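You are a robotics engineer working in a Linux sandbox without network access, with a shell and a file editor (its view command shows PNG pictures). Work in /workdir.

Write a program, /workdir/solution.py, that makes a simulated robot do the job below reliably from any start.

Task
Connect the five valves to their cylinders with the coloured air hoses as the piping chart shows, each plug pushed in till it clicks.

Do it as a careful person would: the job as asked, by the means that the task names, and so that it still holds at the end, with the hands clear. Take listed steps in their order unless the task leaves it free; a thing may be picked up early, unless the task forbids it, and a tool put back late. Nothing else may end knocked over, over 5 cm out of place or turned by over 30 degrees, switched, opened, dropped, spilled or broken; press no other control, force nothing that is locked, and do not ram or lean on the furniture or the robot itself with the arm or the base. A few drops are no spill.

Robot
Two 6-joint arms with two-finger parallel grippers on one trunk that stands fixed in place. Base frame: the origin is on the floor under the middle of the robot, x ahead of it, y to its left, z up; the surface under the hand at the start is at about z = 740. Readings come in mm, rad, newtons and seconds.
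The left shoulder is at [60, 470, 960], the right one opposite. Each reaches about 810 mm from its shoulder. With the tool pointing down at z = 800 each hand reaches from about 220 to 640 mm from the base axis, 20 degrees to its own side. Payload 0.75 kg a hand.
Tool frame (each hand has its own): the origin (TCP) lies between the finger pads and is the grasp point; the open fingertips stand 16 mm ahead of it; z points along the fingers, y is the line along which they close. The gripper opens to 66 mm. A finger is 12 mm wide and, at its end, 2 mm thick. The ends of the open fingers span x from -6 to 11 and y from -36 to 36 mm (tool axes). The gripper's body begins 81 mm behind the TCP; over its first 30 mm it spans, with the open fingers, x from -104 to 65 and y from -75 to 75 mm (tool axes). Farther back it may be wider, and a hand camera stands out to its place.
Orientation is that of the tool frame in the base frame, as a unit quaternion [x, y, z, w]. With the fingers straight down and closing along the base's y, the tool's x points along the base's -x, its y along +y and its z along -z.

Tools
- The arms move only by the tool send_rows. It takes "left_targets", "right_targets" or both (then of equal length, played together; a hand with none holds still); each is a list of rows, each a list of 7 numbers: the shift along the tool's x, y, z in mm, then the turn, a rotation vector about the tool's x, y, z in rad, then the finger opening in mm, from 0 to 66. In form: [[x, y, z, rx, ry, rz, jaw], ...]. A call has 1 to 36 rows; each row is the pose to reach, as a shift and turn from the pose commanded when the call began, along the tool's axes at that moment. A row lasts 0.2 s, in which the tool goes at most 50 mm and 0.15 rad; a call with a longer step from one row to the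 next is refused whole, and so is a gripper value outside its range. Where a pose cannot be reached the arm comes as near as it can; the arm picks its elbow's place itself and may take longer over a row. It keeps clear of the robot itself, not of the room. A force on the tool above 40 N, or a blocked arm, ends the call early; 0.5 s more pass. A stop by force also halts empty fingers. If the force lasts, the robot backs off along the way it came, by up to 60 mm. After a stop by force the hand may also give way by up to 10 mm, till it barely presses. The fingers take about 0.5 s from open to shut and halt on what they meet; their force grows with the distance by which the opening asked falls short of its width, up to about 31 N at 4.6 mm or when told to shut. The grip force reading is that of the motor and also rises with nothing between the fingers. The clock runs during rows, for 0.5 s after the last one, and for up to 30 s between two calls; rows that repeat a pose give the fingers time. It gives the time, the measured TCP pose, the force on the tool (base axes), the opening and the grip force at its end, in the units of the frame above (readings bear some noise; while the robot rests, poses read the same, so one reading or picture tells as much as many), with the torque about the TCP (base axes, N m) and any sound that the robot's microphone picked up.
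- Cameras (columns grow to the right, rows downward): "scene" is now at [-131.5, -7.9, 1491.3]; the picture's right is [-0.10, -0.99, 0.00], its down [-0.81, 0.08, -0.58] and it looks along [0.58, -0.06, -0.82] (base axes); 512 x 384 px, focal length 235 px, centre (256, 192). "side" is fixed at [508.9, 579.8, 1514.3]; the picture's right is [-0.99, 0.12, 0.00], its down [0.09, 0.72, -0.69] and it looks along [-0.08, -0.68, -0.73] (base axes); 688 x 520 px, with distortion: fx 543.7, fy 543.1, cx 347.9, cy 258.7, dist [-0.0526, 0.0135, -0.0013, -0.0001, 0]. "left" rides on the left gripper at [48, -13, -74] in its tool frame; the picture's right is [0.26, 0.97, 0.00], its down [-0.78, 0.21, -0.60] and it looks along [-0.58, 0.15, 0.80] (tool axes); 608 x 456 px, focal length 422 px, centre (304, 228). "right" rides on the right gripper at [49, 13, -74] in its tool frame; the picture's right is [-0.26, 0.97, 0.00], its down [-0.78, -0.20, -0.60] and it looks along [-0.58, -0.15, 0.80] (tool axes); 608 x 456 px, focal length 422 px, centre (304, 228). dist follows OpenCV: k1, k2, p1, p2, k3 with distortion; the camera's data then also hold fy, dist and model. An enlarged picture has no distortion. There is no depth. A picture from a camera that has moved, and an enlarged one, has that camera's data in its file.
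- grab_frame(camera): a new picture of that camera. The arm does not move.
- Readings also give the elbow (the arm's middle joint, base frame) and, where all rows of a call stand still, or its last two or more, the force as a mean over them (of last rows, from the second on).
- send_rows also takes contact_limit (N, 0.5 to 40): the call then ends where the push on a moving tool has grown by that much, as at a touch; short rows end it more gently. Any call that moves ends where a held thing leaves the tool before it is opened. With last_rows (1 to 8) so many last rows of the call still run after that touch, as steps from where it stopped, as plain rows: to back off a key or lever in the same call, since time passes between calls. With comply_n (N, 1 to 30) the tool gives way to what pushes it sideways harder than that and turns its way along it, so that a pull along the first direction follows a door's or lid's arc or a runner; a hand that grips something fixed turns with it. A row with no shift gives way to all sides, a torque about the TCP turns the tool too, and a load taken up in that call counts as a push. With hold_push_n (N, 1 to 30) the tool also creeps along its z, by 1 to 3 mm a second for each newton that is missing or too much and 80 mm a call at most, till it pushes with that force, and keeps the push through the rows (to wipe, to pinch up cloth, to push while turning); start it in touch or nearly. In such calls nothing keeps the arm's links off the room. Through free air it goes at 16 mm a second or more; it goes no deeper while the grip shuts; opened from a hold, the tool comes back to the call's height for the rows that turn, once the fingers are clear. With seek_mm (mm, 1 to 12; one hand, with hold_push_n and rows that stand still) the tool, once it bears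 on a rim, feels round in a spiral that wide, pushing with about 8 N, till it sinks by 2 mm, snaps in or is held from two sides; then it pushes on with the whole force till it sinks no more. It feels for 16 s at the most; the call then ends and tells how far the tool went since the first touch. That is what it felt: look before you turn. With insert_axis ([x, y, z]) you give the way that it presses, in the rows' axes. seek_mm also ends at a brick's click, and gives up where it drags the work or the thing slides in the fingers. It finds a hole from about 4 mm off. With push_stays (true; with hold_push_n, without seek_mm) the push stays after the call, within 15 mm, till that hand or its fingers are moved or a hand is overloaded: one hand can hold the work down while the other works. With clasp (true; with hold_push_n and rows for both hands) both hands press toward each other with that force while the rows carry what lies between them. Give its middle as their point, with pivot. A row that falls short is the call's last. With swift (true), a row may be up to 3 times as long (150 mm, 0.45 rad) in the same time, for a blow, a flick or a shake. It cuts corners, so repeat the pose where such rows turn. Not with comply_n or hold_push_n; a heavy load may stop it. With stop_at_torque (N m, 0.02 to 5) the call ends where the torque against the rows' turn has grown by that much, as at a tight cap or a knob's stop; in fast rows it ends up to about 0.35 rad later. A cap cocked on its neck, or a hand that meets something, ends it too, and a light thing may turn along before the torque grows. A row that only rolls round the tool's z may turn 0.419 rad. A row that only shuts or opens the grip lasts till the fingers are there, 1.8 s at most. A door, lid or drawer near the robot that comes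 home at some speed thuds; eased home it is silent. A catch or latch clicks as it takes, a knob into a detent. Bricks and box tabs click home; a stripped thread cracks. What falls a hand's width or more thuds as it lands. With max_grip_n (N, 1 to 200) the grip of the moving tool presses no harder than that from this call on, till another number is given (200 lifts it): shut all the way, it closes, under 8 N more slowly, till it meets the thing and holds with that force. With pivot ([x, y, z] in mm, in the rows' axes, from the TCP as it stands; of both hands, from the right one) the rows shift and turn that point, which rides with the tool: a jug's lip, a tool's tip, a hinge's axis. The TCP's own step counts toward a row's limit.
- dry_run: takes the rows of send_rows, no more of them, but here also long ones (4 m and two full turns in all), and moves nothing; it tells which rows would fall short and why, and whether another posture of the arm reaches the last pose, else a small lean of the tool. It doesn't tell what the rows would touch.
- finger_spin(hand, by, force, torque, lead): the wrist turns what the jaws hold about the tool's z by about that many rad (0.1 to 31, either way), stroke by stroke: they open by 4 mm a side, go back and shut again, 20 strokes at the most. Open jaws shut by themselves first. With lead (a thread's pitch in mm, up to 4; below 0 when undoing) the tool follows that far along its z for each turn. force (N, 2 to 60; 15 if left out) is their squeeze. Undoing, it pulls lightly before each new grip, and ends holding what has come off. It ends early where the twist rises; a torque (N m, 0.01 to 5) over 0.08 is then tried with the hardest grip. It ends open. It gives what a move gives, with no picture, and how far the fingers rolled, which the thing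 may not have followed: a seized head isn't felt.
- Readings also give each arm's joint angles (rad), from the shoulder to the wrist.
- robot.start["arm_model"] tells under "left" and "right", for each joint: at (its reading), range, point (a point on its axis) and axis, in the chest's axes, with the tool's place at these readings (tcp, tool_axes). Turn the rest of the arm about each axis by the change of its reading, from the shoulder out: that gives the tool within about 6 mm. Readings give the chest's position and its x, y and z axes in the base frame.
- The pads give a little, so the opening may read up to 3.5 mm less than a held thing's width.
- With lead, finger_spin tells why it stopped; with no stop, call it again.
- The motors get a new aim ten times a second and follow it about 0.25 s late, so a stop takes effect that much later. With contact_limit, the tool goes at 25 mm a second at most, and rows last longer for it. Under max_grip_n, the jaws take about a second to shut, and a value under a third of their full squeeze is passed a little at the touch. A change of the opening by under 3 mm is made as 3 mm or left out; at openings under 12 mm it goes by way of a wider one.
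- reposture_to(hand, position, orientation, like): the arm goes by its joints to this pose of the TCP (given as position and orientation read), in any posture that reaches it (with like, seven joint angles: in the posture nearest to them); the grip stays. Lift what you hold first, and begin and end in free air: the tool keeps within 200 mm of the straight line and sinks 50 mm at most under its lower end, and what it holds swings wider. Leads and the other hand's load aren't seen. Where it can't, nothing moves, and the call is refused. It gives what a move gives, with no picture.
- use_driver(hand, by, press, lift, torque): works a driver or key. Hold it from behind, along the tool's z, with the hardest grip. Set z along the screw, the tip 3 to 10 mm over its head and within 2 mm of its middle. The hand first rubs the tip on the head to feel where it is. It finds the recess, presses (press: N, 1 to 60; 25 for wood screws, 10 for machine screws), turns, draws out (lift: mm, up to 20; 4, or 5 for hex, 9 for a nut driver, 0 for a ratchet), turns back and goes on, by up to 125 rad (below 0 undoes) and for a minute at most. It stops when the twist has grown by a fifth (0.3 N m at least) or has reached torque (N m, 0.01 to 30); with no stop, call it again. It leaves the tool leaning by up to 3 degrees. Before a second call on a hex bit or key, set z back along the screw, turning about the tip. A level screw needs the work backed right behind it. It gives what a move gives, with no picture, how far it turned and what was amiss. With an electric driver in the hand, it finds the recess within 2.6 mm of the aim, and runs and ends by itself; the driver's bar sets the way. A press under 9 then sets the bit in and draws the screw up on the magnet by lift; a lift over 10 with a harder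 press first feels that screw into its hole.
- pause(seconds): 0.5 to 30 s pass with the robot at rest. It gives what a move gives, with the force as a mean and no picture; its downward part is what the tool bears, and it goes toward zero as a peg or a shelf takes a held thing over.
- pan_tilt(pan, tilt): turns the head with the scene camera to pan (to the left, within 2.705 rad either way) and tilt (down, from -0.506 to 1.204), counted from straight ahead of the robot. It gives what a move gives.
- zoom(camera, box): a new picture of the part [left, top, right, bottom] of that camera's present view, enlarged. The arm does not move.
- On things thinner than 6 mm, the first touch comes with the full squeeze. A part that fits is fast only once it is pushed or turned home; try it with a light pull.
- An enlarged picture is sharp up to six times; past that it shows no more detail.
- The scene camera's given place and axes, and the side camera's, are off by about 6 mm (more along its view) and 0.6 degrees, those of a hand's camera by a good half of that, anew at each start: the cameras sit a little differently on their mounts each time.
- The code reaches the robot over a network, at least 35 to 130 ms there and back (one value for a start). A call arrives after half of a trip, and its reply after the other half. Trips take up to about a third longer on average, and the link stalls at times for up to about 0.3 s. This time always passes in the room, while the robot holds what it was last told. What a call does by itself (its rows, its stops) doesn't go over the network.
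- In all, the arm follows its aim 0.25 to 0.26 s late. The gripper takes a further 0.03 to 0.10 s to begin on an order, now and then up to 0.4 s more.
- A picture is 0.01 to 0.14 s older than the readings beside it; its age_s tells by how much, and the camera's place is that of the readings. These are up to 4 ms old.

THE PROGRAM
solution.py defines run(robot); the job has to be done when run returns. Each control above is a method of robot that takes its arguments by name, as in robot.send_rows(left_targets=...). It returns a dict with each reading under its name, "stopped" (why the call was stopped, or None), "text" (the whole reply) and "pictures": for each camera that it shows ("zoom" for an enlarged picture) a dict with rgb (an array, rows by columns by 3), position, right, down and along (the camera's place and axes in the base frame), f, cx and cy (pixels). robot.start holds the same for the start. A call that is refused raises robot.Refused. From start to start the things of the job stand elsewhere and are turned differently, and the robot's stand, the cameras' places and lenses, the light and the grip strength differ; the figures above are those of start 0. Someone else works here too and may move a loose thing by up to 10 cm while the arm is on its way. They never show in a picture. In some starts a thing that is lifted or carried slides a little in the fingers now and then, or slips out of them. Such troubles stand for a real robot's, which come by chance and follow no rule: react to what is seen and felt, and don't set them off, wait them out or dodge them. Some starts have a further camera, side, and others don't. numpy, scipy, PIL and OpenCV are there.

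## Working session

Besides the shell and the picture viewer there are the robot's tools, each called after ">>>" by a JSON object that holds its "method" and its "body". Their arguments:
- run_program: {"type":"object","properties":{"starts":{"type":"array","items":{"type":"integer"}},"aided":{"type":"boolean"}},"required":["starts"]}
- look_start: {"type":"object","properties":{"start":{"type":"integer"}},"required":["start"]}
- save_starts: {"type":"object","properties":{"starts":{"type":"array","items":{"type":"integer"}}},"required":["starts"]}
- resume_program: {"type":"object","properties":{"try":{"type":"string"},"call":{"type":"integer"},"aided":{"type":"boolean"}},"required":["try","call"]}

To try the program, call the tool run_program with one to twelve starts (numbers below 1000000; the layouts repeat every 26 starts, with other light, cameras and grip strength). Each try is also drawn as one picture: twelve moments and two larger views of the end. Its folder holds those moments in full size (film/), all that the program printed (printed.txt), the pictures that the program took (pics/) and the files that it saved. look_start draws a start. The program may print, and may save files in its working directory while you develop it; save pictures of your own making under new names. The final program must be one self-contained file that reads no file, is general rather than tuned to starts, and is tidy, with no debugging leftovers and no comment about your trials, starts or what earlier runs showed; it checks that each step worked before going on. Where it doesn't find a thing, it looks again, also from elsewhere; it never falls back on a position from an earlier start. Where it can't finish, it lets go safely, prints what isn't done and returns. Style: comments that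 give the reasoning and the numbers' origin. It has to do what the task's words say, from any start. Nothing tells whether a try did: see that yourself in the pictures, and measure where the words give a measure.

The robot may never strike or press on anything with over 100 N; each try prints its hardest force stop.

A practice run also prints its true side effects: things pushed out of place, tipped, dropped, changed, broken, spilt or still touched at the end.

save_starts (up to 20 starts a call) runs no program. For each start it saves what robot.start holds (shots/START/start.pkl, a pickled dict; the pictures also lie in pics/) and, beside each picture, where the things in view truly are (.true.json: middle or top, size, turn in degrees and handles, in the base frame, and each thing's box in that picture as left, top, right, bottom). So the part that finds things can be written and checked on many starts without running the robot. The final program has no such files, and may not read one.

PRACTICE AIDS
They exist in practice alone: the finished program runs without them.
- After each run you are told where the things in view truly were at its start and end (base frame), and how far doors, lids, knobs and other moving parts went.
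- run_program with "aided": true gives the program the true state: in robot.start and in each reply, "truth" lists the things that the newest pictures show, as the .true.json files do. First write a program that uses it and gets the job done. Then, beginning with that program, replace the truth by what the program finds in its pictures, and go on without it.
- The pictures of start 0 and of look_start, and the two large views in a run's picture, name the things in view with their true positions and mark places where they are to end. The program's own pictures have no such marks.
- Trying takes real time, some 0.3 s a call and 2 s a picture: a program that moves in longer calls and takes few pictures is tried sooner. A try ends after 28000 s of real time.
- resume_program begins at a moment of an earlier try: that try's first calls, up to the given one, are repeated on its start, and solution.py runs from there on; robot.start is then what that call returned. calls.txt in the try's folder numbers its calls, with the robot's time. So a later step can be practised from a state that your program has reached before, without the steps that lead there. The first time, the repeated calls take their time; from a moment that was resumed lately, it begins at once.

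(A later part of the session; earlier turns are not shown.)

```bash
cd /workdir && cat src/p4_scene.py
```

```text
# ---------------------------------------------------------------- the head camera

def top_view(views, to_camera, xs, ys, z):
    """The pictures laid on a level plane, rows along X and columns along Y, and which one shows each place."""
    grid = np.stack(np.meshgrid(xs, ys, [z], indexing='ij'), -1)[:, :, 0]
    points = apply(to_camera, grid)
    pixels = [view.pixels(points) for view in views]
    margins = np.array([view.margin(uv) for view, uv in zip(views, pixels)])
    source = np.where(margins.max(0) > 1, margins.argmax(0), -1)
    image = np.zeros(grid.shape, np.float32)
    for i, (view, uv) in enumerate(zip(views, pixels)):
        image[source == i] = sample(view.rgb, uv)[source == i]
    return image, source


def locate_rack(views, bench_z):
    """The rack's pose in the base frame and the head camera's in the rack's, or None."""
    camera, height = views[0].pose, bench_z - BENCH
    xs, ys = np.arange(330., 760), np.arange(-650., 600)
    image, _ = top_view(views, inverse(camera), xs, ys, height)
    r, g, b = cv2.split(np.log(image + 10))
    brass = np.clip(np.minimum(r, g) - b - .2, 0, .4)
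    # A ring is brass with none above, below or beside it, which a yellow hose cannot mimic.
    spot = cv2.blur(brass, (15, 15))
    around = [np.roll(spot, k, axis) for axis in (0, 1) for k in (-20, 20)]
    spot = np.clip(spot - np.max(around, 0), 0, .12)
    guesses = []
    for yaw in np.arange(-20, 20.1, 1) * DEG:
        votes = sum(np.roll(spot, np.round([y * np.sin(yaw), -y * np.cos(yaw)]).astype(int), (0, 1)) for y in PORT_Y)
        i, j = np.unravel_index(votes.argmax(), votes.shape)
        guesses.append((votes.max(), yaw, xs[i], ys[j]))
    _, yaw, x, y = max(guesses)
    rough = frame(spin(Z, yaw), (x, y, height))
    # The rack stands level on the bench; the camera is off by some 6 mm and 0.6 degrees.
    place = lambda e: rough @ nudge([e[6], e[7], 0, 0, 0, e[8]])
    prior = np.diag(np.array([6, 6, 10, .6 * DEG, .6 * DEG, .6 * DEG, 30, 30, 5 * DEG]) ** 2)
    fit = Fit(views, rack_edges, lambda e: nudge(e[:6]) @ inverse(camera) @ place(e), prior, [6, 4, 3, 2, 2])
    return (place(fit.x), inverse(fit.pose)) if fit.share > .6 else None


def zoom_tiles(robot, whole, corners):
    """Enlarged pictures, side by side and overlapping, that cover some points of the base frame."""
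    uv = whole.pixels(apply(inverse(whole.pose), corners))
    low, high = np.maximum(uv.min(0), 0), np.minimum(uv.max(0), whole.size)
    height = high[1] - low[1]
    width = min(height * 4 / 3, high[0] - low[0])
    count = int(np.ceil((high[0] - low[0] - 20) / (width - 20)))
    boxes = [[left, low[1], left + width, high[1]] for left in np.linspace(low[0], high[0] - width, count)]
    return [zoom(robot, 'scene', b) for b in boxes]


def grab(robot, camera):
    return View(robot.grab_frame(camera=camera)['pictures'][camera])


def zoom(robot, camera, edges):
    return View(robot.zoom(camera=camera, box=[int(round(e)) for e in edges])['pictures']['zoom'])


def sheets(view, column):
    """Boxes round the upper part of the sheets of warm white paper in a picture, those near a column first."""
    r, g, b = cv2.split(np.log(view.rgb + 10))
    bright = np.minimum(g, b) > np.percentile(g, 95) - .45
    warmth = r - b - np.percentile((r - b)[bright], 25)
    found = []
    for rank, mask in enumerate([bright & (warmth > level) for level in (.07, .11, .04)]
                                + [g > np.percentile(g, 95) - .15]):
        mask = cv2.morphologyEx(np.uint8(mask), cv2.MORPH_OPEN, np.ones((2, 2)))
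        for outline in cv2.findContours(mask, cv2.RETR_EXTERNAL, cv2.CHAIN_APPROX_SIMPLE)[0]:
            x, y, w, h = cv2.boundingRect(outline)
            if 60 < min(w, h) and max(w, h) < 220:
                edges = np.clip([x - 5, y - 3, x + w + 5, y + (w + 10) * .75 - 3], 0, np.tile(view.size, 2))
                found.append((abs(x + w / 2 - column) > w, rank, tuple(edges)))
    return [edges for _, _, edges in sorted(found)]


# The shares of red, green and blue that each of the chart's inks takes from the paper.
INKS = {'red': (.2, .75, .72), 'blue': (.77, .6, .15), 'yellow': (.08, .22, .8), 'green': (.8, .4, .62),
        'black': (.82, .8, .78)}


def read_chart(view):
    """The hose colour for each port, or None.

    The chart draws the ten parts as a row of boxes in the order in which they stand on the rack,
    and each hose as a line of its colour that hangs from two boxes. A cut just under the boxes
    therefore meets ten thin strokes; all cuts that do so vote.
    """
    paper = cv2.blur(cv2.dilate(view.rgb, np.ones((41, 41))), (41, 41))
    ink = 1 - view.rgb / (paper + 1)
    inks = np.array([unit(share) for share in INKS.values()])
    columns, votes = np.arange(view.size[0]), collections.Counter()
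    for slope, row in itertools.product(np.arange(-.2, .21, .02), range(0, view.size[1], 3)):
        cut = ink[np.clip(row + slope * (columns - columns.mean()), 0, view.size[1] - 1).astype(int), columns]
        flips = np.flatnonzero(np.diff(np.r_[0, cut.max(1) > .45, 0])).reshape(-1, 2)
        strokes = [cut[a:b].mean(0) for a, b in flips if 1 < b - a < 13 and cut[a:b].max() > .55]
        if len(strokes) == len(PORTS):
            colours = tuple(list(INKS)[(inks @ stroke).argmax()] for stroke in strokes)
            if len({colours[port] for port in VALVES}) == 5 and all(colours.count(c) == 2 for c in INKS):
                votes[colours] += 1
    colours, count = max(votes.items(), key=lambda vote: vote[1], default=(None, 0))
    return colours if count >= max(3, .7 * votes.total()) else None


class Survey:
    """What lies on the bench now, from the head camera's pictures; `camera` is its pose in the rack's frame."""

    XS, YS = np.arange(-400., 60, 2), np.arange(-600., 560, 2)

    def __init__(self, views, camera):
        self.views, self.T = views, inverse(camera)
        self.image, source = top_view(views, self.T, self.XS, self.YS, LYING)
        self.grid = np.stack(np.meshgrid(self.XS, self.YS, [LYING], indexing='ij'), -1)[:, :, 0]
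        self.bench = np.median(self.image[(source >= 0) & (abs(self.grid[..., 0] + 120) < 100)
                                          & (abs(self.grid[..., 1]) < 350)], 0)
        self.map_bench(source >= 0)
        self.lines = {colour: self.trace(colour) for colour in COLOURS}
        self.plugs = {colour: self.find(colour) for colour in COLOURS}

    def map_bench(self, seen):
        """Tells open bench, with whatever thin things lie on it, from bulky things and the void round it."""
        r, g, b = cv2.split(np.log((self.image + 10) / (self.bench + 10)))
        green = seen & (abs(g - r) < .14) & (abs(g - b) < .14)
        likes = likeness(self.image, self.bench)
        # Hoses and plugs are under 25 mm thick, and side by side they are still not one colour.
        disc = cv2.getStructuringElement(cv2.MORPH_ELLIPSE, (13, 13))
        thick = lambda mask: cv2.morphologyEx(np.uint8(mask), cv2.MORPH_OPEN, disc) > 0
        self.hoses = {c: (like > .5) & ~thick(like > .5) for c, like in likes.items()}
        bulky = thick(~green & ~np.any(list(self.hoses.values()), 0))
        self.open = ~bulky & (self.grid[..., 0] < 0)
        for c in COLOURS:
            self.hoses[c] &= (cv2.erode(np.uint8(~bulky), np.ones((3, 3))) > 0) & (self.grid[..., 0] < -2)
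        rack = (self.grid[..., 0] > -14) & (self.grid[..., 1] > -400) & (self.grid[..., 1] < 340)
        self.foreign = cv2.distanceTransform(np.uint8(~bulky | rack), cv2.DIST_L2, 3) * 2
        self.right_end = self.YS[(green & self.open).sum(0) > 10].min()

    def value(self, image, points):
        """A map's values at points of the rack's frame."""
        uv = np.stack([points[..., 1] - self.YS[0], points[..., 0] - self.XS[0]], -1) / 2 + .5
        return sample(np.float32(image), uv)

    def trace(self, colour):
        """The middle line of what shows of a hose, as points 5 mm apart; it may pass under other hoses."""
        grown = lambda colours, size: cv2.dilate(np.uint8(sum(self.hoses[c] for c in colours)), np.ones((size, size))) > 0
        own = self.hoses[colour] & (self.foreign > 12)
        if colour == 'black':  # the shaded side of any hose looks black
            own &= ~grown(set(COLOURS) - {colour}, 5)
        _, labels, stats, _ = cv2.connectedComponentsWithStats(np.uint8(own))
        ways = grown(COLOURS, 5)
        points, areas = self.grid[ways], (stats[labels, cv2.CC_STAT_AREA] * own)[ways]
        if not (areas > 40).any():
            return np.zeros((0, 3))
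        tree, own, end = KDTree(points), areas > 8, areas.argmax()
        graph = tree.sparse_distance_matrix(tree, 3, output_type='coo_matrix').multiply(np.where(own, 1, 12)).tocsr()
        # The place farthest along the hose from any of its points is an end, and from there the other end.
        for _ in range(2):
            cost, before = dijkstra(graph, indices=end, return_predecessors=True)
            gains = np.linalg.norm(points - points[np.maximum(before, 0)], axis=1) * np.where(own, 1, -.4)
            gone = np.zeros(len(points))
            for i in np.argsort(cost)[1:np.isfinite(cost).sum()]:
                gone[i] = gone[before[i]] + gains[i]
            end = gone.argmax()
        path = [end]
        while before[path[-1]] >= 0:
            path.append(before[path[-1]])
        line = np.array([np.average(points[near], 0, own[near] + .01) for near in tree.query_ball_point(points[path], 9)])
        along = np.r_[0, np.linalg.norm(np.diff(line, axis=0), axis=1).cumsum()]
        return np.array([np.interp(np.arange(0, along[-1] + 1, 5), along, values) for values in line.T]).T

    def find(self, colour):
        """The loose plugs of a colour, best first; one that shows less clearly counts only at an end of its hose."""
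        core = (cv2.blur(np.float32(self.hoses[colour]), (5, 5)) > .7) & (self.foreign > 18) & (self.grid[..., 0] < -18)
        plugs = []
        for view in self.views:
            like = likeness(view.rgb, self.bench)[colour]
            for score, plug in find_plugs(view, self.T, like, self.grid[core], np.arange(0, 360, 6) * DEG):
                margin = view.margin(view.pixels(apply(self.T @ plug, [[-40, 0, 0], [25, 0, 0]]))).min()
                plugs.append((score + min(margin, 0) / 50, plug))
        kept = []
        for score, plug in sorted(plugs, key=lambda found: -found[0]):
            sleeve = apply(plug, GRIP * X)
            line = self.lines[colour]
            at_end = len(line) and np.linalg.norm(line[[0, -1]] - plug[:3, 3], axis=1).min() < 28
            if score > 1.25 - .25 * at_end and all(np.linalg.norm(sleeve - apply(k, GRIP * X)) > 22 for k in kept):
                kept.append(plug)
        return kept

    def shows_plug(self, port, colour):
        """Whether a port holds a sleeve of the colour."""
        points = apply(self.T @ seat(port), np.mgrid[-20:-3:2, -3:4:3, 0:1].reshape(3, -1).T)
        view = max(self.views, key=lambda view: view.margin(view.pixels(points)).min())
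        return likeness(sample(view.rgb, view.pixels(points)), self.bench)[colour].mean() > .25

    def clearance(self, points):
        """The least distance of points from the foreign things on the bench and from the bench's right end.

        Such things are taken to be up to 70 mm high and to fill all that they cover in the picture.
        """
        low = points[points[:, 2] < BENCH + 70]
        eye = inverse(self.T)[:3, 3]
        shadows = eye + (low - eye) * ((LYING - eye[2]) / (low[:, 2:] - eye[2]))
        return min(self.value(self.foreign, shadows).min() if len(low) else 99, points[:, 1].min() - self.right_end)

    def finger_room(self, plug, colours):
        """How near (mm) the middle lines of these hoses come to where the fingers grip a plug.

        Another plug counts as two hoses side by side, and the fingers are narrow along the plug.
        """
        flanks = np.mgrid[-18:19:6, -5:6:10, 0:1].reshape(3, -1).T
        others = [self.lines[c] for c in colours] + [apply(p, flanks) for c in colours for p in self.plugs[c]]
        others = apply(inverse(plug), np.vstack(others + [1000 * Z])) - GRIP * X
        others[:, 0] = np.maximum(abs(others[:, 0]) - 5, 0) * 2
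        return np.linalg.norm(others, axis=1).min()
```

```bash
cd /workdir && cat src/p5_hand.py src/p6_plan.py
```

```text
# ---------------------------------------------------------------- one arm with its camera

# The joints' springs (N m per rad, shoulder to wrist), from how far they yield to a known push.
STIFFNESS = np.array([69., 240, 240, 23, 100, 9])
# How far the true arm may lie from the motors' reading: joint zeros (degrees), sag of the two weak
# wrist joints (rad per N m), the rack's place as the head camera gave it, and the tool's seat.
DOUBT = np.r_[np.array([1, .5, .4, 3.5, 2, 2.5]) * DEG, .02, .015,
              8, 6, 3, np.array([.1, .1, .4]) * DEG, 1, 1, 1.5, np.full(3, .35 * DEG)]


class Setback(Exception):
    """A step did not work out; the job goes on from a new look at the bench."""


class Link:
    """The robot's controls. A refusal becomes a Setback, and a click counts whichever call reports it."""

    def __init__(self, robot):
        self.robot, self.start, self.clicks = robot, robot.start, 0

    def __getattr__(self, control):
        def call(**arguments):
            try:
                reply = getattr(self.robot, control)(**arguments)
            except self.robot.Refused as refusal:
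                raise Setback(str(refusal))
            self.clicks += any(sound in str(reply.get('heard')) for sound in ('snap', 'click'))
            return reply
        return call


def tool_turn(yaw, lean, roll=0.):
    """The tool pointing down, leant forward, rolled about that forward line and turned to a heading."""
    return spin(Z, yaw) @ spin(X, roll) @ spin(Y, -lean) @ np.diag([-1., 1, -1])


class Hand:
    """Moves one arm in the rack's frame, allowing for its slack, its sag and its false readings."""

    def __init__(self, robot, side):
        self.robot, self.side = robot, side
        self.sign = 1 if side == 'left' else -1
        self.arm = Arm(robot.start, side)
        self.read(robot.start)
        self.aim, self.jaw = self.q.copy(), 66.
        self.rack = np.eye(4)
        self.mount = None  # tool to camera
        self.held, self.clarity = None, 0  # a held plug's pose in the tool's frame, and how well it showed
        self.errors, self.sightings = np.zeros(len(DOUBT)), []
        self.forget()

    def read(self, reply):
        self.reply = reply
        self.q = np.array(reply[self.side + '_joint angles'], float)[Arm.JOINTS]
        # The angles come rounded to a milliradian, which is 0.7 mm; the tool's place is read finer.
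        at = self.arm.pose(self.q)[:3, 3]
        self.q[:3] += np.linalg.solve(self.arm.jacobian(self.q, at)[:3, :3], reply[self.side + '_position'] - at)
        self.gap = reply[self.side + '_finger_gap']

    # ---- where the tool truly is

    def modelled(self, q, errors, load):
        true = q + errors[:6] + np.r_[0, 0, 0, errors[6:8], 0] * load
        return inverse(self.rack @ nudge(errors[8:14])) @ self.arm.pose(true) @ nudge(errors[14:])

    def pose(self, q=None):
        q = self.q if q is None else q
        return inverse(self.fix) @ self.modelled(q, self.errors, self.arm.load(q))

    def angles(self, T):
        """The readings at which the tool has a pose; None out of reach."""
        e = self.errors
        q = self.arm.angles(self.rack @ nudge(e[8:14]) @ self.fix @ T @ inverse(nudge(e[14:])))
        return None if q is None else q - e[:6] - np.r_[0, 0, 0, e[6:8], 0] * self.arm.load(q - e[:6])

    def room(self, T):
        return self.arm.room(self.angles(T))

    def forget(self):
        """Drops the correction that held near the last place sighted."""
        self.fix, self.fix_cov, self.sighted_at = np.eye(4), spread(2.5, .6), None

    # ---- looking

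    def look(self):
        return grab(self.robot, self.side)

    def hide_fingers(self, view, sides=(-1, 1), grow=4):
        for side in sides:
            view.hide(apply(self.mount, finger_hull(self.gap, side)), grow)

    def to_camera(self):
        return self.mount @ inverse(self.pose())

    def find_mount(self, views):
        """Places the camera on the gripper by the open fingers' outline; it is 2 to 4 mm off as given."""
        read = frame(Rotation.from_quat(self.reply[self.side + '_orientation']).as_matrix(),
                     self.reply[self.side + '_position'])
        given, edges = inverse(views[-1].pose) @ read, finger_edges(self.gap)
        matchers, fits = [Matcher(view, 44, 2) for view in views], []
        # At a wrong distance a rib of one finger passes for its outline, so each distance is tried.
        for farther in range(-8, 17, 2):
            scores = sum(matcher.scores(edges, shifted(given, farther * Z)) for matcher in matchers)
            shift = matchers[0].shifts.reshape(-1, 2)[scores.argmax()] * 95 / views[0].f  # the tips are 95 mm away
            fits.append(Fit(views, lambda eye: edges, lambda x: nudge(x) @ given, spread([3, 3, 4], .35),
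                            [12, 8, 5, 3, 2], np.r_[shift, farther, 0, 0, 0]))
        fit = max(fits, key=lambda fit: fit.share)
        self.mount = fit.pose
        return fit.share > .75

    def sight_rack(self, view, y, wide=0):
        """Corrects the pose by the rack round the place y; `wide` (pixels) first searches that far."""
        at, T, here = frame(p=y * Y), self.to_camera(), self.pose()
        if wide:
            matcher, edges = Matcher(view, wide, 2), rack_edges(inverse(T)[:3, 3])
            rolled = [frame(spin(Z, roll)) @ T for roll in np.arange(-8, 9, 1.6) * DEG * wide / 80]
            (_, (du, dv)), T = max(((matcher.best(edges, T), T) for T in rolled), key=lambda match: match[0][0])
            T = nudge([0, 0, 0, -dv / view.f, du / view.f, 0]) @ T
            prior, reaches = spread(12, 3), [14, 10, 7, 5, 3, 2, 2]
        elif self.sighted_at is None:
            prior, reaches = self.fix_cov, [12, 8, 5, 3, 2, 2]
        else:
            # The readings hold to about a fiftieth of the way gone since.
            gone = np.linalg.norm(here[:3, 3] - self.sighted_at)
            prior, reaches = self.fix_cov + spread(.3 + gone / 50, .08 + gone / 300), [6, 4, 2, 2]
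        fit = Fit([view], rack_edges, lambda x: T @ at @ nudge(x) @ inverse(at), prior, reaches)
        if fit.share < .6 or fit.count < 25:
            return None
        self.fix = self.modelled(self.q, self.errors, self.arm.load(self.q)) @ inverse(self.mount) @ fit.pose
        self.fix_cov, self.sighted_at = fit.cov, self.pose()[:3, 3]
        # The arm's model is good to about 0.7 mm and 0.15 degrees at best.
        weight = np.linalg.inv(np.linalg.cholesky(
            np.linalg.inv(fit.info + np.linalg.inv(spread(30, 10))) + spread(.7, .15)))
        return self.q.copy(), self.arm.load(self.q), inverse(at) @ inverse(fit.pose) @ self.mount, at, weight

    def learn(self, sighting):
        """Fits the arm's errors to all the sightings of the rack so far."""
        self.sightings.append(sighting)

        def misses(u):
            return np.concatenate([u] + [weight @ numbers(seen @ inverse(self.modelled(q, u * DOUBT, load)) @ at)
                                         for q, load, seen, at, weight in self.sightings])

        self.errors = DOUBT * least_squares(misses, self.errors / DOUBT, loss='soft_l1', f_scale=2, max_nfev=8).x
        self.forget()

    # ---- moving

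    def slack(self, q):
        """The aim's lead over each joint as it moves down and up: sag under load, and friction.

        The friction is taken at four fifths of its size, so that a reversal errs on the short side.
        """
        load = self.arm.load(q)
        sag = -np.array([0, 2.15, 1.8, 10, 5.8, 0]) * load
        friction = np.array([2, 4.8, 2.7, 3.3, 4.3, 3.5]) + np.array([0, 1, 1.5, 6, 0, 0]) * abs(load)
        return (sag - .8 * friction) / 1000, (sag + .8 * friction) / 1000

    def send(self, aims):
        """Sends the motors through joint aims; raises Setback if the robot stops short."""
        aims = list(aims) + [aims[-1]]
        for first in range(0, len(aims), 36):
            origin = inverse(self.arm.pose(self.aim))
            rows = [[*map(float, numbers(origin @ self.arm.pose(aim))), float(self.jaw)] for aim in aims[first:first + 36]]
            self.read(self.robot.send_rows(**{self.side + '_targets': rows}))
            self.aim = aims[first:first + 36][-1]
            if self.reply['stopped']:
                self.aim = self.q + np.mean(self.slack(self.q), 0)
                raise Setback(self.reply['stopped'])

    def follow(self, route, pace=1.):
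        """Moves freely through joint angles, leading each joint by its slack in the way that it turns."""
        aims, q, lead = [], self.q, self.aim - self.q
        for goal in route:
            low, high = self.slack(goal)
            still = np.array([.3, .3, .3, 1.5, 1, 3]) / 1000  # turns that shift the tool by 0.2 mm or less
            lead = np.where(goal - q > still, high, np.where(goal - q < -still, low, np.clip(lead, low, high)))
            last = aims[-1] if aims else self.aim
            step = numbers(inverse(self.arm.pose(last)) @ self.arm.pose(goal + lead))
            count = int(max(np.linalg.norm(step[:3]) / 40, np.linalg.norm(step[3:]) / .12,
                            abs(goal + lead - last).max() / .15) / pace) + 1
            aims += [last + (goal + lead - last) * (i + 1) / count for i in range(count)]
            q = goal
        self.send(aims)
        self.aim = self.q + np.clip(self.aim - self.q, *self.slack(self.q))

    def step_to(self, T, pace=.5):
        """A short move through free air."""
        q = self.angles(T)
        if self.arm.room(q) < -.02:
            raise Setback('out of reach')
        self.follow([q], pace)

    def glide(self, shift):
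        """Shifts the aim without turning it.

        Small turns reach the motors in jumps of some 10 mrad, which throw the tool about by 2 mm;
        plain shifts that keep their direction are followed to 0.3 mm.
        """
        aim = self.arm.angles(shifted(self.arm.pose(self.aim), self.rack[:3, :3] @ shift))
        if self.arm.room(aim) < -.1:
            raise Setback('out of reach')
        self.send([aim])

    def press(self, T, lead, force, at):
        """Aims at a pose, plus the slack `lead`, plus what the joints' springs need for a force at a point."""
        q = self.angles(T)
        if q is None:
            raise Setback('out of reach')
        J = self.arm.jacobian(q, apply(self.arm.pose(q) @ inverse(T), at))
        yields = J[:3].T @ self.rack[:3, :3] / 1000 / STIFFNESS[:, None]  # rad per N along the rack's axes
        # The robot counts as blocked once its weak waist lags by 0.13 rad. A side force, which the bore
        # bears, keeps the waist under that.
        waist = yields[0] @ force
        force = force - (waist - np.clip(waist, -.11, .11)) / yields[0, 1] * Y
        aim = q + lead + yields @ force
        count = int(abs(aim - self.aim).max() / .04) + 2
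        self.send([self.aim + (aim - self.aim) * (i + 1) / count for i in range(count)])

    def relax(self):
        """Takes off whatever force the aim holds."""
        rest = self.q + np.mean(self.slack(self.q), 0)
        self.send([self.aim + (rest - self.aim) * share for share in (.34, .67, 1)])

    def set_jaw(self, opening):
        self.jaw = opening
        self.send([self.aim] * 2)

    def reposture(self, T):
        """Lets the robot find its own way to a pose of the base frame."""
        self.read(self.robot.reposture_to(hand=self.side, position=[float(v) for v in T[:3, 3]],
                                          orientation=Rotation.from_matrix(T[:3, :3]).as_quat().tolist()))
        self.aim = self.arm.angles(T)


# ---------------------------------------------------------------- keeping clear, and choosing grips

# Leant this far, the housing on the gripper's back stays in front of the cylinders' heads,
# and the camera looks at the port from just above the plug.
LEAN = 40 * DEG
OPENING = 27.  # leaves 5 mm beside the sleeve, and passes between seated plugs


def skin(xs, ys, zs, pitch=14):
    """Points over a box."""
    axes = [np.linspace(a, b, int(abs(b - a) / pitch) + 2) for a, b in (xs, ys, zs)]
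    grid = np.stack(np.meshgrid(*axes, indexing='ij'), -1)
    inner = np.zeros(grid.shape[:3], bool)
    inner[1:-1, 1:-1, 1:-1] = True
    return grid[~inner]


# The gripper in the tool's axes: rail, motor and wrist, housing, camera; and one finger, y from its pad.
BODY = np.vstack([skin((-28, 28), (-75, 75), (-81, -108)), skin((-32, 32), (-38, 38), (-108, -270), 22),
                  skin((-105, -28), (-22, 22), (-97, -138)), skin((38, 65), (-25, 25), (-72, -98))])
DIGIT = np.vstack([FINGER[:3] + (FINGER[[5, 4, 3]] - FINGER[:3]) * share for share in np.arange(0, 1.1, .25)]
                  + [skin((-24, 28), (0, 36), (-45, -81), 18)])


def gripper_points(gap):
    finger = DIGIT + gap / 2 * Y
    return np.vstack([finger, finger * (1, -1, 1), BODY])


def rack_clearance(points):
    outside = np.maximum(np.maximum(RACK_BOXES[:, 0] - points[:, None], points[:, None] - RACK_BOXES[:, 1]), 0)
    return np.sqrt((outside ** 2).sum(-1).min())


def clearance(hand, T, gap, survey):
    """The gripper's least distance from the rack, from foreign things and from the robot's own base plate."""
    points = apply(T, gripper_points(gap))
    base = apply(hand.rack, points)
    plate = np.maximum(base[:, 0] - 160, base[:, 2] - 840).min()
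    near = points[points[:, 0] > -40]
    return min(rack_clearance(near) if len(near) else 40, survey.clearance(points), plate)


def level(plug):
    """A plug's frame without its roll."""
    return frame(spin(Z, heading(plug)) @ spin(Y, -np.arcsin(np.clip(plug[2, 0], -1, 1))), plug[:3, 3])


class Grip:
    """A way to hold a plug by its sleeve: the tool's lean and roll, facing the tip or (backward) the hose."""

    def __init__(self, lean, roll, backward=False):
        self.lean, self.roll, self.backward = lean, roll, backward
        # The pads reach past the sleeve's axis until the lower fingertip is at the bench.
        down = np.array([np.sin(lean), 0, np.cos(lean)])
        past = (8 - 7 * abs(np.sin(roll))) / np.cos(roll)
        tip, along = np.array([4.1, 0, 14.5]), np.array([.1, 0, 1])  # the pad's middle line
        touch = tip + along * ((FINGER[:3] @ down).max() - past - tip @ down) / (along @ down)
        R = tool_turn(np.pi * backward, lean, roll)
        self.tool = frame(R, GRIP * X - R @ touch)  # in the plug's frame

    def poses(self, plug):
        """Where the tool looks from afar, where it looks from just above, and where it grips."""
        T = level(plug) @ self.tool
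        back = -spin(Z, heading(plug) + np.pi * self.backward)[:, 0] * (.3 + self.lean)
        return shifted(T, 62 * back + 55 * Z), shifted(T, 11 * back + 22 * Z), T

    def cost(self, hand, plug, survey, spare=0.):
        """How awkward this grip is here, or None if it cannot be had; `spare` asks for more room."""
        poses = self.poses(plug)
        room = min(hand.room(T) for T in poses[::-2])
        if room < .04 + spare / 100:
            return None
        clear = min(clearance(hand, T, OPENING, survey) for T in poses[::-2])
        if clear < 5 + spare:
            return None
        return abs(self.roll) / DEG + 5 * self.backward + 200 * max(0, .15 - room) + 2 * max(0, 14 - clear)


PLUGGING_GRIPS = [Grip(LEAN, roll * DEG) for roll in (0, -12, 12, -24, 24)]
MOVING_GRIPS = [Grip(lean * DEG, roll * DEG, backward) for roll in (0, -18, 18, -36, 36)
                for backward in (False, True) for lean in (20, 40, 0)]
# A bare hose is only 6 mm high, so both fingertips have to come down flat on the bench.
HOSE_GRIPS = [Grip(lean * DEG, 0, backward) for lean in (0, 15) for backward in (False, True)]


def best_grip(grips, hand, plug, survey, spare=0.):
    """(cost, grip), or None."""
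    best = None
    for grip in grips:
        cost = grip.cost(hand, plug, survey, spare)
        if cost is not None and (best is None or cost < best[0]):
            best = cost, grip
            if cost < 6:
                break
    return best


def unrolled(held):
    """A held plug's frame (in the tool's) rolled so that its y lies along the tool's."""
    z = unit(np.cross(held[:3, 0], Y))
    return frame(np.c_[held[:3, 0], np.cross(z, held[:3, 0]), z], held[:3, 3])


def centred(held):
    """A held plug's frame as the pads leave it: midway between them, and parallel to them."""
    axis = unit(held[:3, 0] * (1, 0, 1))
    return frame(np.c_[axis, Y, np.cross(axis, Y)], held[:3, 3] * (1, 0, 1))


def offering(held, tip, roll):
    """The tool's pose that holds the plug along X with its tip at a point."""
    return frame(spin(X, roll), np.asarray(tip) - TIP * X) @ inverse(unrolled(held))


def port_roll(hand, held, port):
    """(cost, roll): the least roll about the port's axis at which the arm can push a held plug home."""
    best = None
    for roll in np.array([0, -8, 8, -16, 16, -24, 24, -32, 32]) * DEG:
        first, home = (offering(held, (x, PORT_Y[port], 0), roll) for x in (-55, 14))
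        room = min(hand.room(first), hand.room(home))
        clear = rack_clearance(apply(home, gripper_points(OPENING)))
        if room > .04 and clear > 2:
            cost = abs(roll) / DEG + 300 * max(0, .16 - room) + 3 * max(0, 10 - clear)
            best = min(best or (cost, roll), (cost, roll))
    return best


def route(hand, waypoints):
    """Joint angles along straight lines through poses, bending the line where it is hard to follow."""
    angles, start = [], hand.pose()
    for goal in waypoints:
        way = numbers(inverse(start) @ goal)
        count = int(max(np.linalg.norm(way[:3]) / 75, np.linalg.norm(way[3:]) / .35)) + 1
        line = [hand.angles(between(start, goal, (i + 1) / count)) for i in range(count)]
        if hand.arm.room(line[-1]) < -.02:
            return None
        angles += [q for q in line[:-1] if hand.arm.room(q) > .08] + line[-1:]
        start = goal
    return angles


def route_clearance(hand, angles, survey, gap, loaded):
    """The least clearance on the way, leaving out the first 15 mm, where the tool is known to be free."""
    least, last, start = 99., hand.q, hand.pose()[:3, 3]
    for q in angles:
        count = int(abs(q - last).max() / .07) + 1
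        for i in range(count):
            T = hand.pose(last + (q - last) * (i + 1) / count)
            if np.linalg.norm(T[:3, 3] - start) > 15:
                points = apply(T, np.vstack([gripper_points(gap)[::3], loaded]))
                least = min(least, clearance(hand, T, gap, survey), points[:, 2].min() - BENCH - 10,
                            rack_clearance(points[-len(loaded):]))
        last = q
    return least


def travel(hand, goal, survey, height, held=None, pace=1.):
    """Goes to a pose at no less than a height on the way, and higher or farther from the rack if need be."""
    start = hand.pose()
    loaded = np.zeros((1, 3)) if held is None else apply(held, [[TIP, 0, 0], [0, 0, 0]])
    gap = max(hand.gap, hand.jaw)
    wanted = min(14., clearance(hand, goal, gap, survey) - 3, clearance(hand, start, gap, survey))
    best = None
    for rise, back in ((0, 0), (0, -100), (50, -100), (50, -160), (130, -120), (130, -200), (220, -150)):
        raised = [frame(T[:3, :3], (min(T[0, 3], back), T[1, 3], max(T[2, 3], height + rise))) for T in (start, goal)]
        stops = [T for T, end in zip(raised, (start, goal)) if abs(T - end).max() > 8 and hand.room(T) > 0]
        angles = route(hand, stops + [goal])
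        if angles is None:
            break
        clear = route_clearance(hand, angles, survey, gap, loaded)
        if best is None or clear > best[0]:
            best = clear, angles
        if clear >= wanted:
            break
    if best is None or best[0] < min(3., wanted):
        raise Setback('no clear way')
    hand.follow(best[1], pace)
    if np.linalg.norm(hand.pose()[:3, 3] - goal[:3, 3]) > 25:  # a free arm arrives within 10 mm
        raise Setback('something holds the hand back')
```

```bash
cd /workdir && cat src/p7_job.py | head -300
```

```text
# ---------------------------------------------------------------- the job

BENCH_Z = 740.  # the height given for the work surface; the hands' cameras correct it
MOST_PUSH = 20.
HEAD_TURNS = ((-.05, .85), (-.15, .7), (.1, .95), (-.3, .8), (.25, .8))  # pan and tilt

HANG = 490.  # held this high, a hose's other plug hangs clear of all that lies on the bench

# A hand takes a hose at `handle`, which is its plug or (`bare`) the hose itself. It lays that down at
# `place`, or else plugs it in; if the other plug is loose, it first brings that to lie at `far`.
Step = collections.namedtuple('Step', 'cost colour port hand grip handle bare place far', defaults=(False, None, None))


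class Job:
    def __init__(self, robot):
        self.robot = Link(robot)
        self.hands = [Hand(self.robot, side) for side in ('left', 'right')]
        self.head_turns = list(HEAD_TURNS)
        self.colours = self.survey = self.whole = self.camera = None
        self.seated = set()
        self.history = []  # the steps so far that have not seated a plug
        self.reachers = {}  # per port, the hands that can serve it, with their costs

    # ---- getting to know the place

    @staticmethod
    def parking(hand):
        """High over the arm's own corner of the bench, out of the head camera's way (base frame)."""
        return frame(tool_turn(-hand.sign * 10 * DEG, 10 * DEG), (330, hand.sign * 430, 1000))

    def park(self, hand):
        hand.forget()
        try:
            travel(hand, hand.pose(hand.arm.angles(self.parking(hand))), self.survey, BENCH + 110)
        except Setback:
            with contextlib.suppress(Setback):
                hand.step_to(shifted(hand.pose(), 90 * Z - 30 * X))
            hand.reposture(self.parking(hand))

    def bench_views(self):
        corners = list(itertools.product((190, 620), (-560, 440), (BENCH_Z,))) + [(560, 0, BENCH_Z + 150)]
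        return zoom_tiles(self.robot, self.whole, np.array(corners))

    def look_round(self):
        """Finds the rack, and reads the chart if that is still to do, with the head turned anew for each try."""
        while self.head_turns:
            pan, tilt = self.head_turns.pop(0)
            self.robot.pan_tilt(pan=pan, tilt=tilt)
            self.whole = grab(self.robot, 'scene')
            views = self.bench_views()
            found = locate_rack(views, BENCH_Z)
            if found is None:
                continue
            rack, self.camera = found
            self.survey = Survey(views, self.camera)
            if self.colours:
                return True
            for hand in self.hands:
                hand.rack = rack
            column = self.whole.pixels(inverse(self.camera)[:3, 3])[0]
            for edges in sheets(self.whole, column)[:4]:
                self.colours = read_chart(zoom(self.robot, 'scene', edges))
                if self.colours:
                    return True
        return False

    def calibrate(self, hand):
        """Learns the arm's errors from the rack, seen first from afar and then from the sides."""
        s, middle = hand.sign, 150 if hand.sign > 0 else -170
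        stands = [(-220, 0, 220, 0, 15), (-200, 0, 130, 0, 28), (-150, 150, 90, -40, 30), (-190, -110, 80, 40, 36),
                  (-260, 60, 170, -15, 25), (-230, -60, 140, 15, 30), (-160, 0, 60, 0, 40)]
        views = [hand.look()]
        for x, y, z, yaw, lean in stands:
            T = frame(tool_turn(s * yaw * DEG, lean * DEG), (x, middle + s * y, z))
            if len(hand.sightings) == 4 or hand.room(T) < .05:
                continue
            try:
                travel(hand, T, self.survey, BENCH + 110)
            except Setback:
                continue
            view = hand.look()
            if hand.mount is None or len(views) < 4:
                views.append(view)
                if not hand.find_mount(views):
                    continue
            hand.hide_fingers(view)
            sighting = hand.sight_rack(view, middle, (80, 40, 24)[min(len(hand.sightings), 2)])
            if sighting:
                hand.learn(sighting)
            hand.forget()
            view.hidden[:] = 0
        self.park(hand)
        return len(hand.sightings) >= 2

    # ---- taking a plug and laying it down

    @staticmethod
    def spot(hand, step, expected, doubt):
        """The handle's pose by the hand's camera, or None if it does not show where it is expected."""
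        view, T = hand.look(), hand.to_camera()
        hand.hide_fingers(view)
        if step.bare:
            found = find_hose(view, step.colour, T @ expected)
            return None if found is None else inverse(T) @ found
        fit = fit_plug(view, step.colour, T @ level(expected), doubt)
        return inverse(T) @ fit.pose if fit.share > .55 else None

    def take(self, step):
        """Grips a plug or a hose that lies on the bench, and lifts it."""
        hand, grip, handle = step.hand, step.grip, step.handle
        hand.jaw = 40.
        travel(hand, grip.poses(handle)[0], self.survey, BENCH + 110)
        seen = self.spot(hand, step, handle, spread([7, 6, 3.5], [40, 3, 5]))
        hand.jaw = OPENING
        if seen is None:
            # Another hose may cross the line of sight; from higher up it does not.
            hand.step_to(shifted(grip.poses(handle)[1], 45 * Z))
            seen = self.spot(hand, step, handle, spread([7, 6, 3.5], [40, 5, 7]))
        if seen is None:
            raise Setback('it is not where it was')
        for _ in range(3):
            handle = seen
            if grip.cost(hand, handle, self.survey, -4) is None:
                raise Setback('it lies awkwardly')
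            hand.step_to(grip.poses(handle)[1])
            seen = self.spot(hand, step, handle, spread([3.5, 2.5, 2], [40, 2, 2.5]))
            if seen is None:
                break
            off = numbers(inverse(hand.pose()) @ grip.poses(seen)[1])
            if np.linalg.norm(off[:3]) < 7 and np.linalg.norm(off[3:]) < 5 * DEG:
                handle = seen
                break
        goal = grip.poses(handle)[2]
        hand.step_to(shifted(goal, 13 * Z))
        # The last 1.5 mm make sure that the fingertips are down at the bench.
        for above in (7, 2, -1.5):
            hand.glide(goal[:3, 3] + above * Z - hand.pose()[:3, 3])
        if hand.pose()[2, 3] - goal[2, 3] > 3.5:
            # A fingertip stands on something beside the plug; nearer the plug it slips down between the two.
            hand.set_jaw(11. if step.bare else 19.)
            hand.glide(-4 * Z)
            if hand.pose()[2, 3] - goal[2, 3] > 4.5:
                raise Setback('something is in the way of a finger')
        hand.set_jaw(0.)
        self.check_grip(step)
        hand.held = centred(inverse(hand.pose()) @ handle)
        hand.step_to(shifted(hand.pose(), 45 * Z))
        self.check_grip(step)

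    @staticmethod
    def check_grip(step):
        """The pads give by some 1.5 mm on the 15 mm sleeve and on the 6 mm hose."""
        if abs(step.hand.gap - (4.7 if step.bare else 13.7)) > 2.5:
            raise Setback('the fingers shut to %.0f mm' % step.hand.gap)

    def feel(self, hand, view, colour, search):
        """Sees how the plug lies in the fingers; it searches if told to, or if the plug seems to have slid."""
        hidden, view.hidden = view.hidden, np.zeros_like(view.hidden)
        hand.hide_fingers(view, (-hand.sign,), 2)
        # Against the rack the plug's outline is too unsure to tell its distance any better.
        ray = unit(inverse(hand.mount @ hand.held)[:3, 3])
        flat = np.eye(6) - .8 * np.outer(np.r_[ray, 0, 0, 0], np.r_[ray, 0, 0, 0])
        fit = fit_plug(view, colour, hand.mount @ hand.held, flat @ spread([.3, .15, .3], [1, .5, .25]) @ flat, False)
        if search or fit.share < hand.clarity - .15:
            other = fit_plug(view, colour, hand.mount @ centred(hand.held), spread([3.5, .4, 2.5], [40, 4, .7]))
            if other.share > fit.share + .1 or not hand.clarity:
                fit = other
            hand.clarity = fit.share
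        view.hidden = hidden
        if fit.share < .4:
            raise Setback('the plug does not show in the fingers')
        hand.held = inverse(hand.mount) @ fit.pose

    def lay_down(self, step, place):
        """Lays what the hand holds at a place on the bench."""
        hand, T = step.hand, step.grip.poses(place)[2]
        travel(hand, shifted(T, 30 * Z), self.survey, BENCH + 60, hand.held, .6)
        hand.step_to(shifted(T, 3 * Z))
        self.let_go(step)

    @staticmethod
    def let_go(step):
        step.hand.held = None
        step.hand.set_jaw(55. if step.bare else OPENING)  # a bent hose would stay wedged in a narrow gap
        step.hand.step_to(shifted(step.hand.pose(), 45 * Z - 10 * X))

    @staticmethod
    def dangling(held, point, height):
        """The tool's pose from which a hose hangs over a point; it droops some 70 mm behind the tip."""
        return offering(held, (min(point[0] + 100, -75), point[1], BENCH + height), 0)

    def pay_out(self, step):
        """Draws the hose up out of all the others, and lays it on top of them from `far` toward its port.

        So its second plug comes to lie where it is easy to take, and no finished loop can trap it.
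        """
        hand, start = step.hand, step.handle[:3, 3]
        ups = [self.dangling(hand.held, start - 60 * X, height) for height in np.arange(HANG, 100, -70)]
        tops = [T for T in ups if hand.room(T) > .1][:1] + [self.dangling(hand.held, step.far, HANG)]
        for T in tops:
            travel(hand, T, self.survey, BENCH + 110, hand.held, .5)
        # Going down as much as sideways lays the hose neither taut nor slack.
        corner = np.array([step.far[0], PORT_Y[step.port]])
        travel(hand, self.dangling(hand.held, corner, HANG - 30 - abs(corner[1] - step.far[1])),
               self.survey, BENCH + 75, hand.held, .4)

    # ---- plugging it in

    def align(self, hand, colour, port, search=False, wide=0):
        """Places both the plug and the port by one picture."""
        view = hand.look()
        self.feel(hand, view, colour, search)
        hand.hide_fingers(view)
        view.hide(apply(hand.mount @ hand.held, PLUG_HULL), 3)
        for other in self.seated:
            view.hide(apply(hand.to_camera() @ seat(other), PLUG_HULL), 5)
        return hand.sight_rack(view, PORT_Y[port], wide)

    @staticmethod
    def tip(hand, port):
        return apply(hand.pose() @ hand.held, TIP * X) - PORT_Y[port] * Y

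    def approach(self, hand, colour, port, aim):
        """Brings the tip up to the port's face at the point `aim` (y, z), without a joint reversing."""
        for x in (-34, -25, -18, -12, -7.5, -4, -1.5, 1):
            tip = self.tip(hand, port)
            step = x - tip[0]
            if step > .7:
                hand.glide(np.r_[step, np.clip(.8 * (aim - tip[1:]), -.45 * step, .45 * step)])
            if x in (-18, -7.5):
                self.align(hand, colour, port)
            if x == -1.5:
                lead, touch = hand.aim - hand.q, self.tip(hand, port)[1:]
        return lead, touch

    def push(self, hand, port, roll, lead, patience):
        """Pushes along the port's axis, harder whenever the plug stalls, until it clicks.

        A tip that has not sunk in at `patience` newtons has missed the bore.
        """
        mouth, force, clicks = PORT_Y[port] * Y, 2., self.robot.clicks
        goal = self.tip(hand, port)
        for _ in range(20):
            before = self.tip(hand, port)
            # At its mouth the bore centres the tip, and from there the push keeps its line.
            goal = np.r_[before[0] + 1.2, (before if before[0] < 2.5 else goal)[1:]]
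            hand.press(offering(hand.held, mouth + goal, roll), lead, force * X, mouth)
            depth = self.tip(hand, port)[0]
            if self.robot.clicks > clicks:
                return
            if depth - before[0] < 1.2:
                if force >= MOST_PUSH or (force >= patience and depth < 2):
                    return
                force += 3

    def insert(self, hand, colour, port, roll):
        """Offers the held plug to the port until it clicks, aiming a little differently after each miss."""
        mouth, misses, clicks = PORT_Y[port] * Y, [], self.robot.clicks
        offer = lambda *point: offering(hand.held, mouth + point, roll)
        travel(hand, offer(-62, 0, 2), self.survey, BENCH + 90, hand.held, .6)
        sighting = self.align(hand, colour, port)
        if sighting is None:
            hand.step_to(offer(-70, 0, 20))
            sighting = self.align(hand, colour, port, wide=24)
        if sighting is None:
            raise Setback('the port does not show')
        for attempt in range(7):
            hand.step_to(offer(-45, 0, 0))
            lead, touch = self.approach(hand, colour, port, next_try(misses))
            with contextlib.suppress(Setback):
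                self.push(hand, port, roll, lead, 5 + 6 * (attempt % 3 == 2))
            with contextlib.suppress(Setback):
                hand.relax()
            if self.robot.clicks > clicks:
                return sighting
            if self.tip(hand, port)[0] < 5.5:
                misses.append(touch)
            for back in (4, 10):
                hand.step_to(shifted(hand.pose(), -back * X))
            hand.step_to(offer(-62, 0, 2))
            self.align(hand, colour, port, True)
            self.check_hold(hand, colour, port)
        raise Setback('the plug does not go in')

    def check_hold(self, hand, colour, port):
        """A plug that shows badly, or sits at the very fingertips, is better taken anew than pushed.

        Black shows less against the fingers, and each earlier step for the port lowers the demand.
        """
        excuse = .03 * sum(step.port == port for step in self.history) + .13 * (colour == 'black')
        if hand.clarity < .56 - excuse or apply(hand.held, GRIP * X) @ (np.sin(LEAN), 0, np.cos(LEAN)) > 16.5:
            raise Setback('the plug sits badly in the fingers')

    def plug_in(self, step):
        hand, colour, port, clicks = step.hand, step.colour, step.port, self.robot.clicks
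        hand.clarity = 0
        self.feel(hand, hand.look(), colour, True)
        self.check_hold(hand, colour, port)
```

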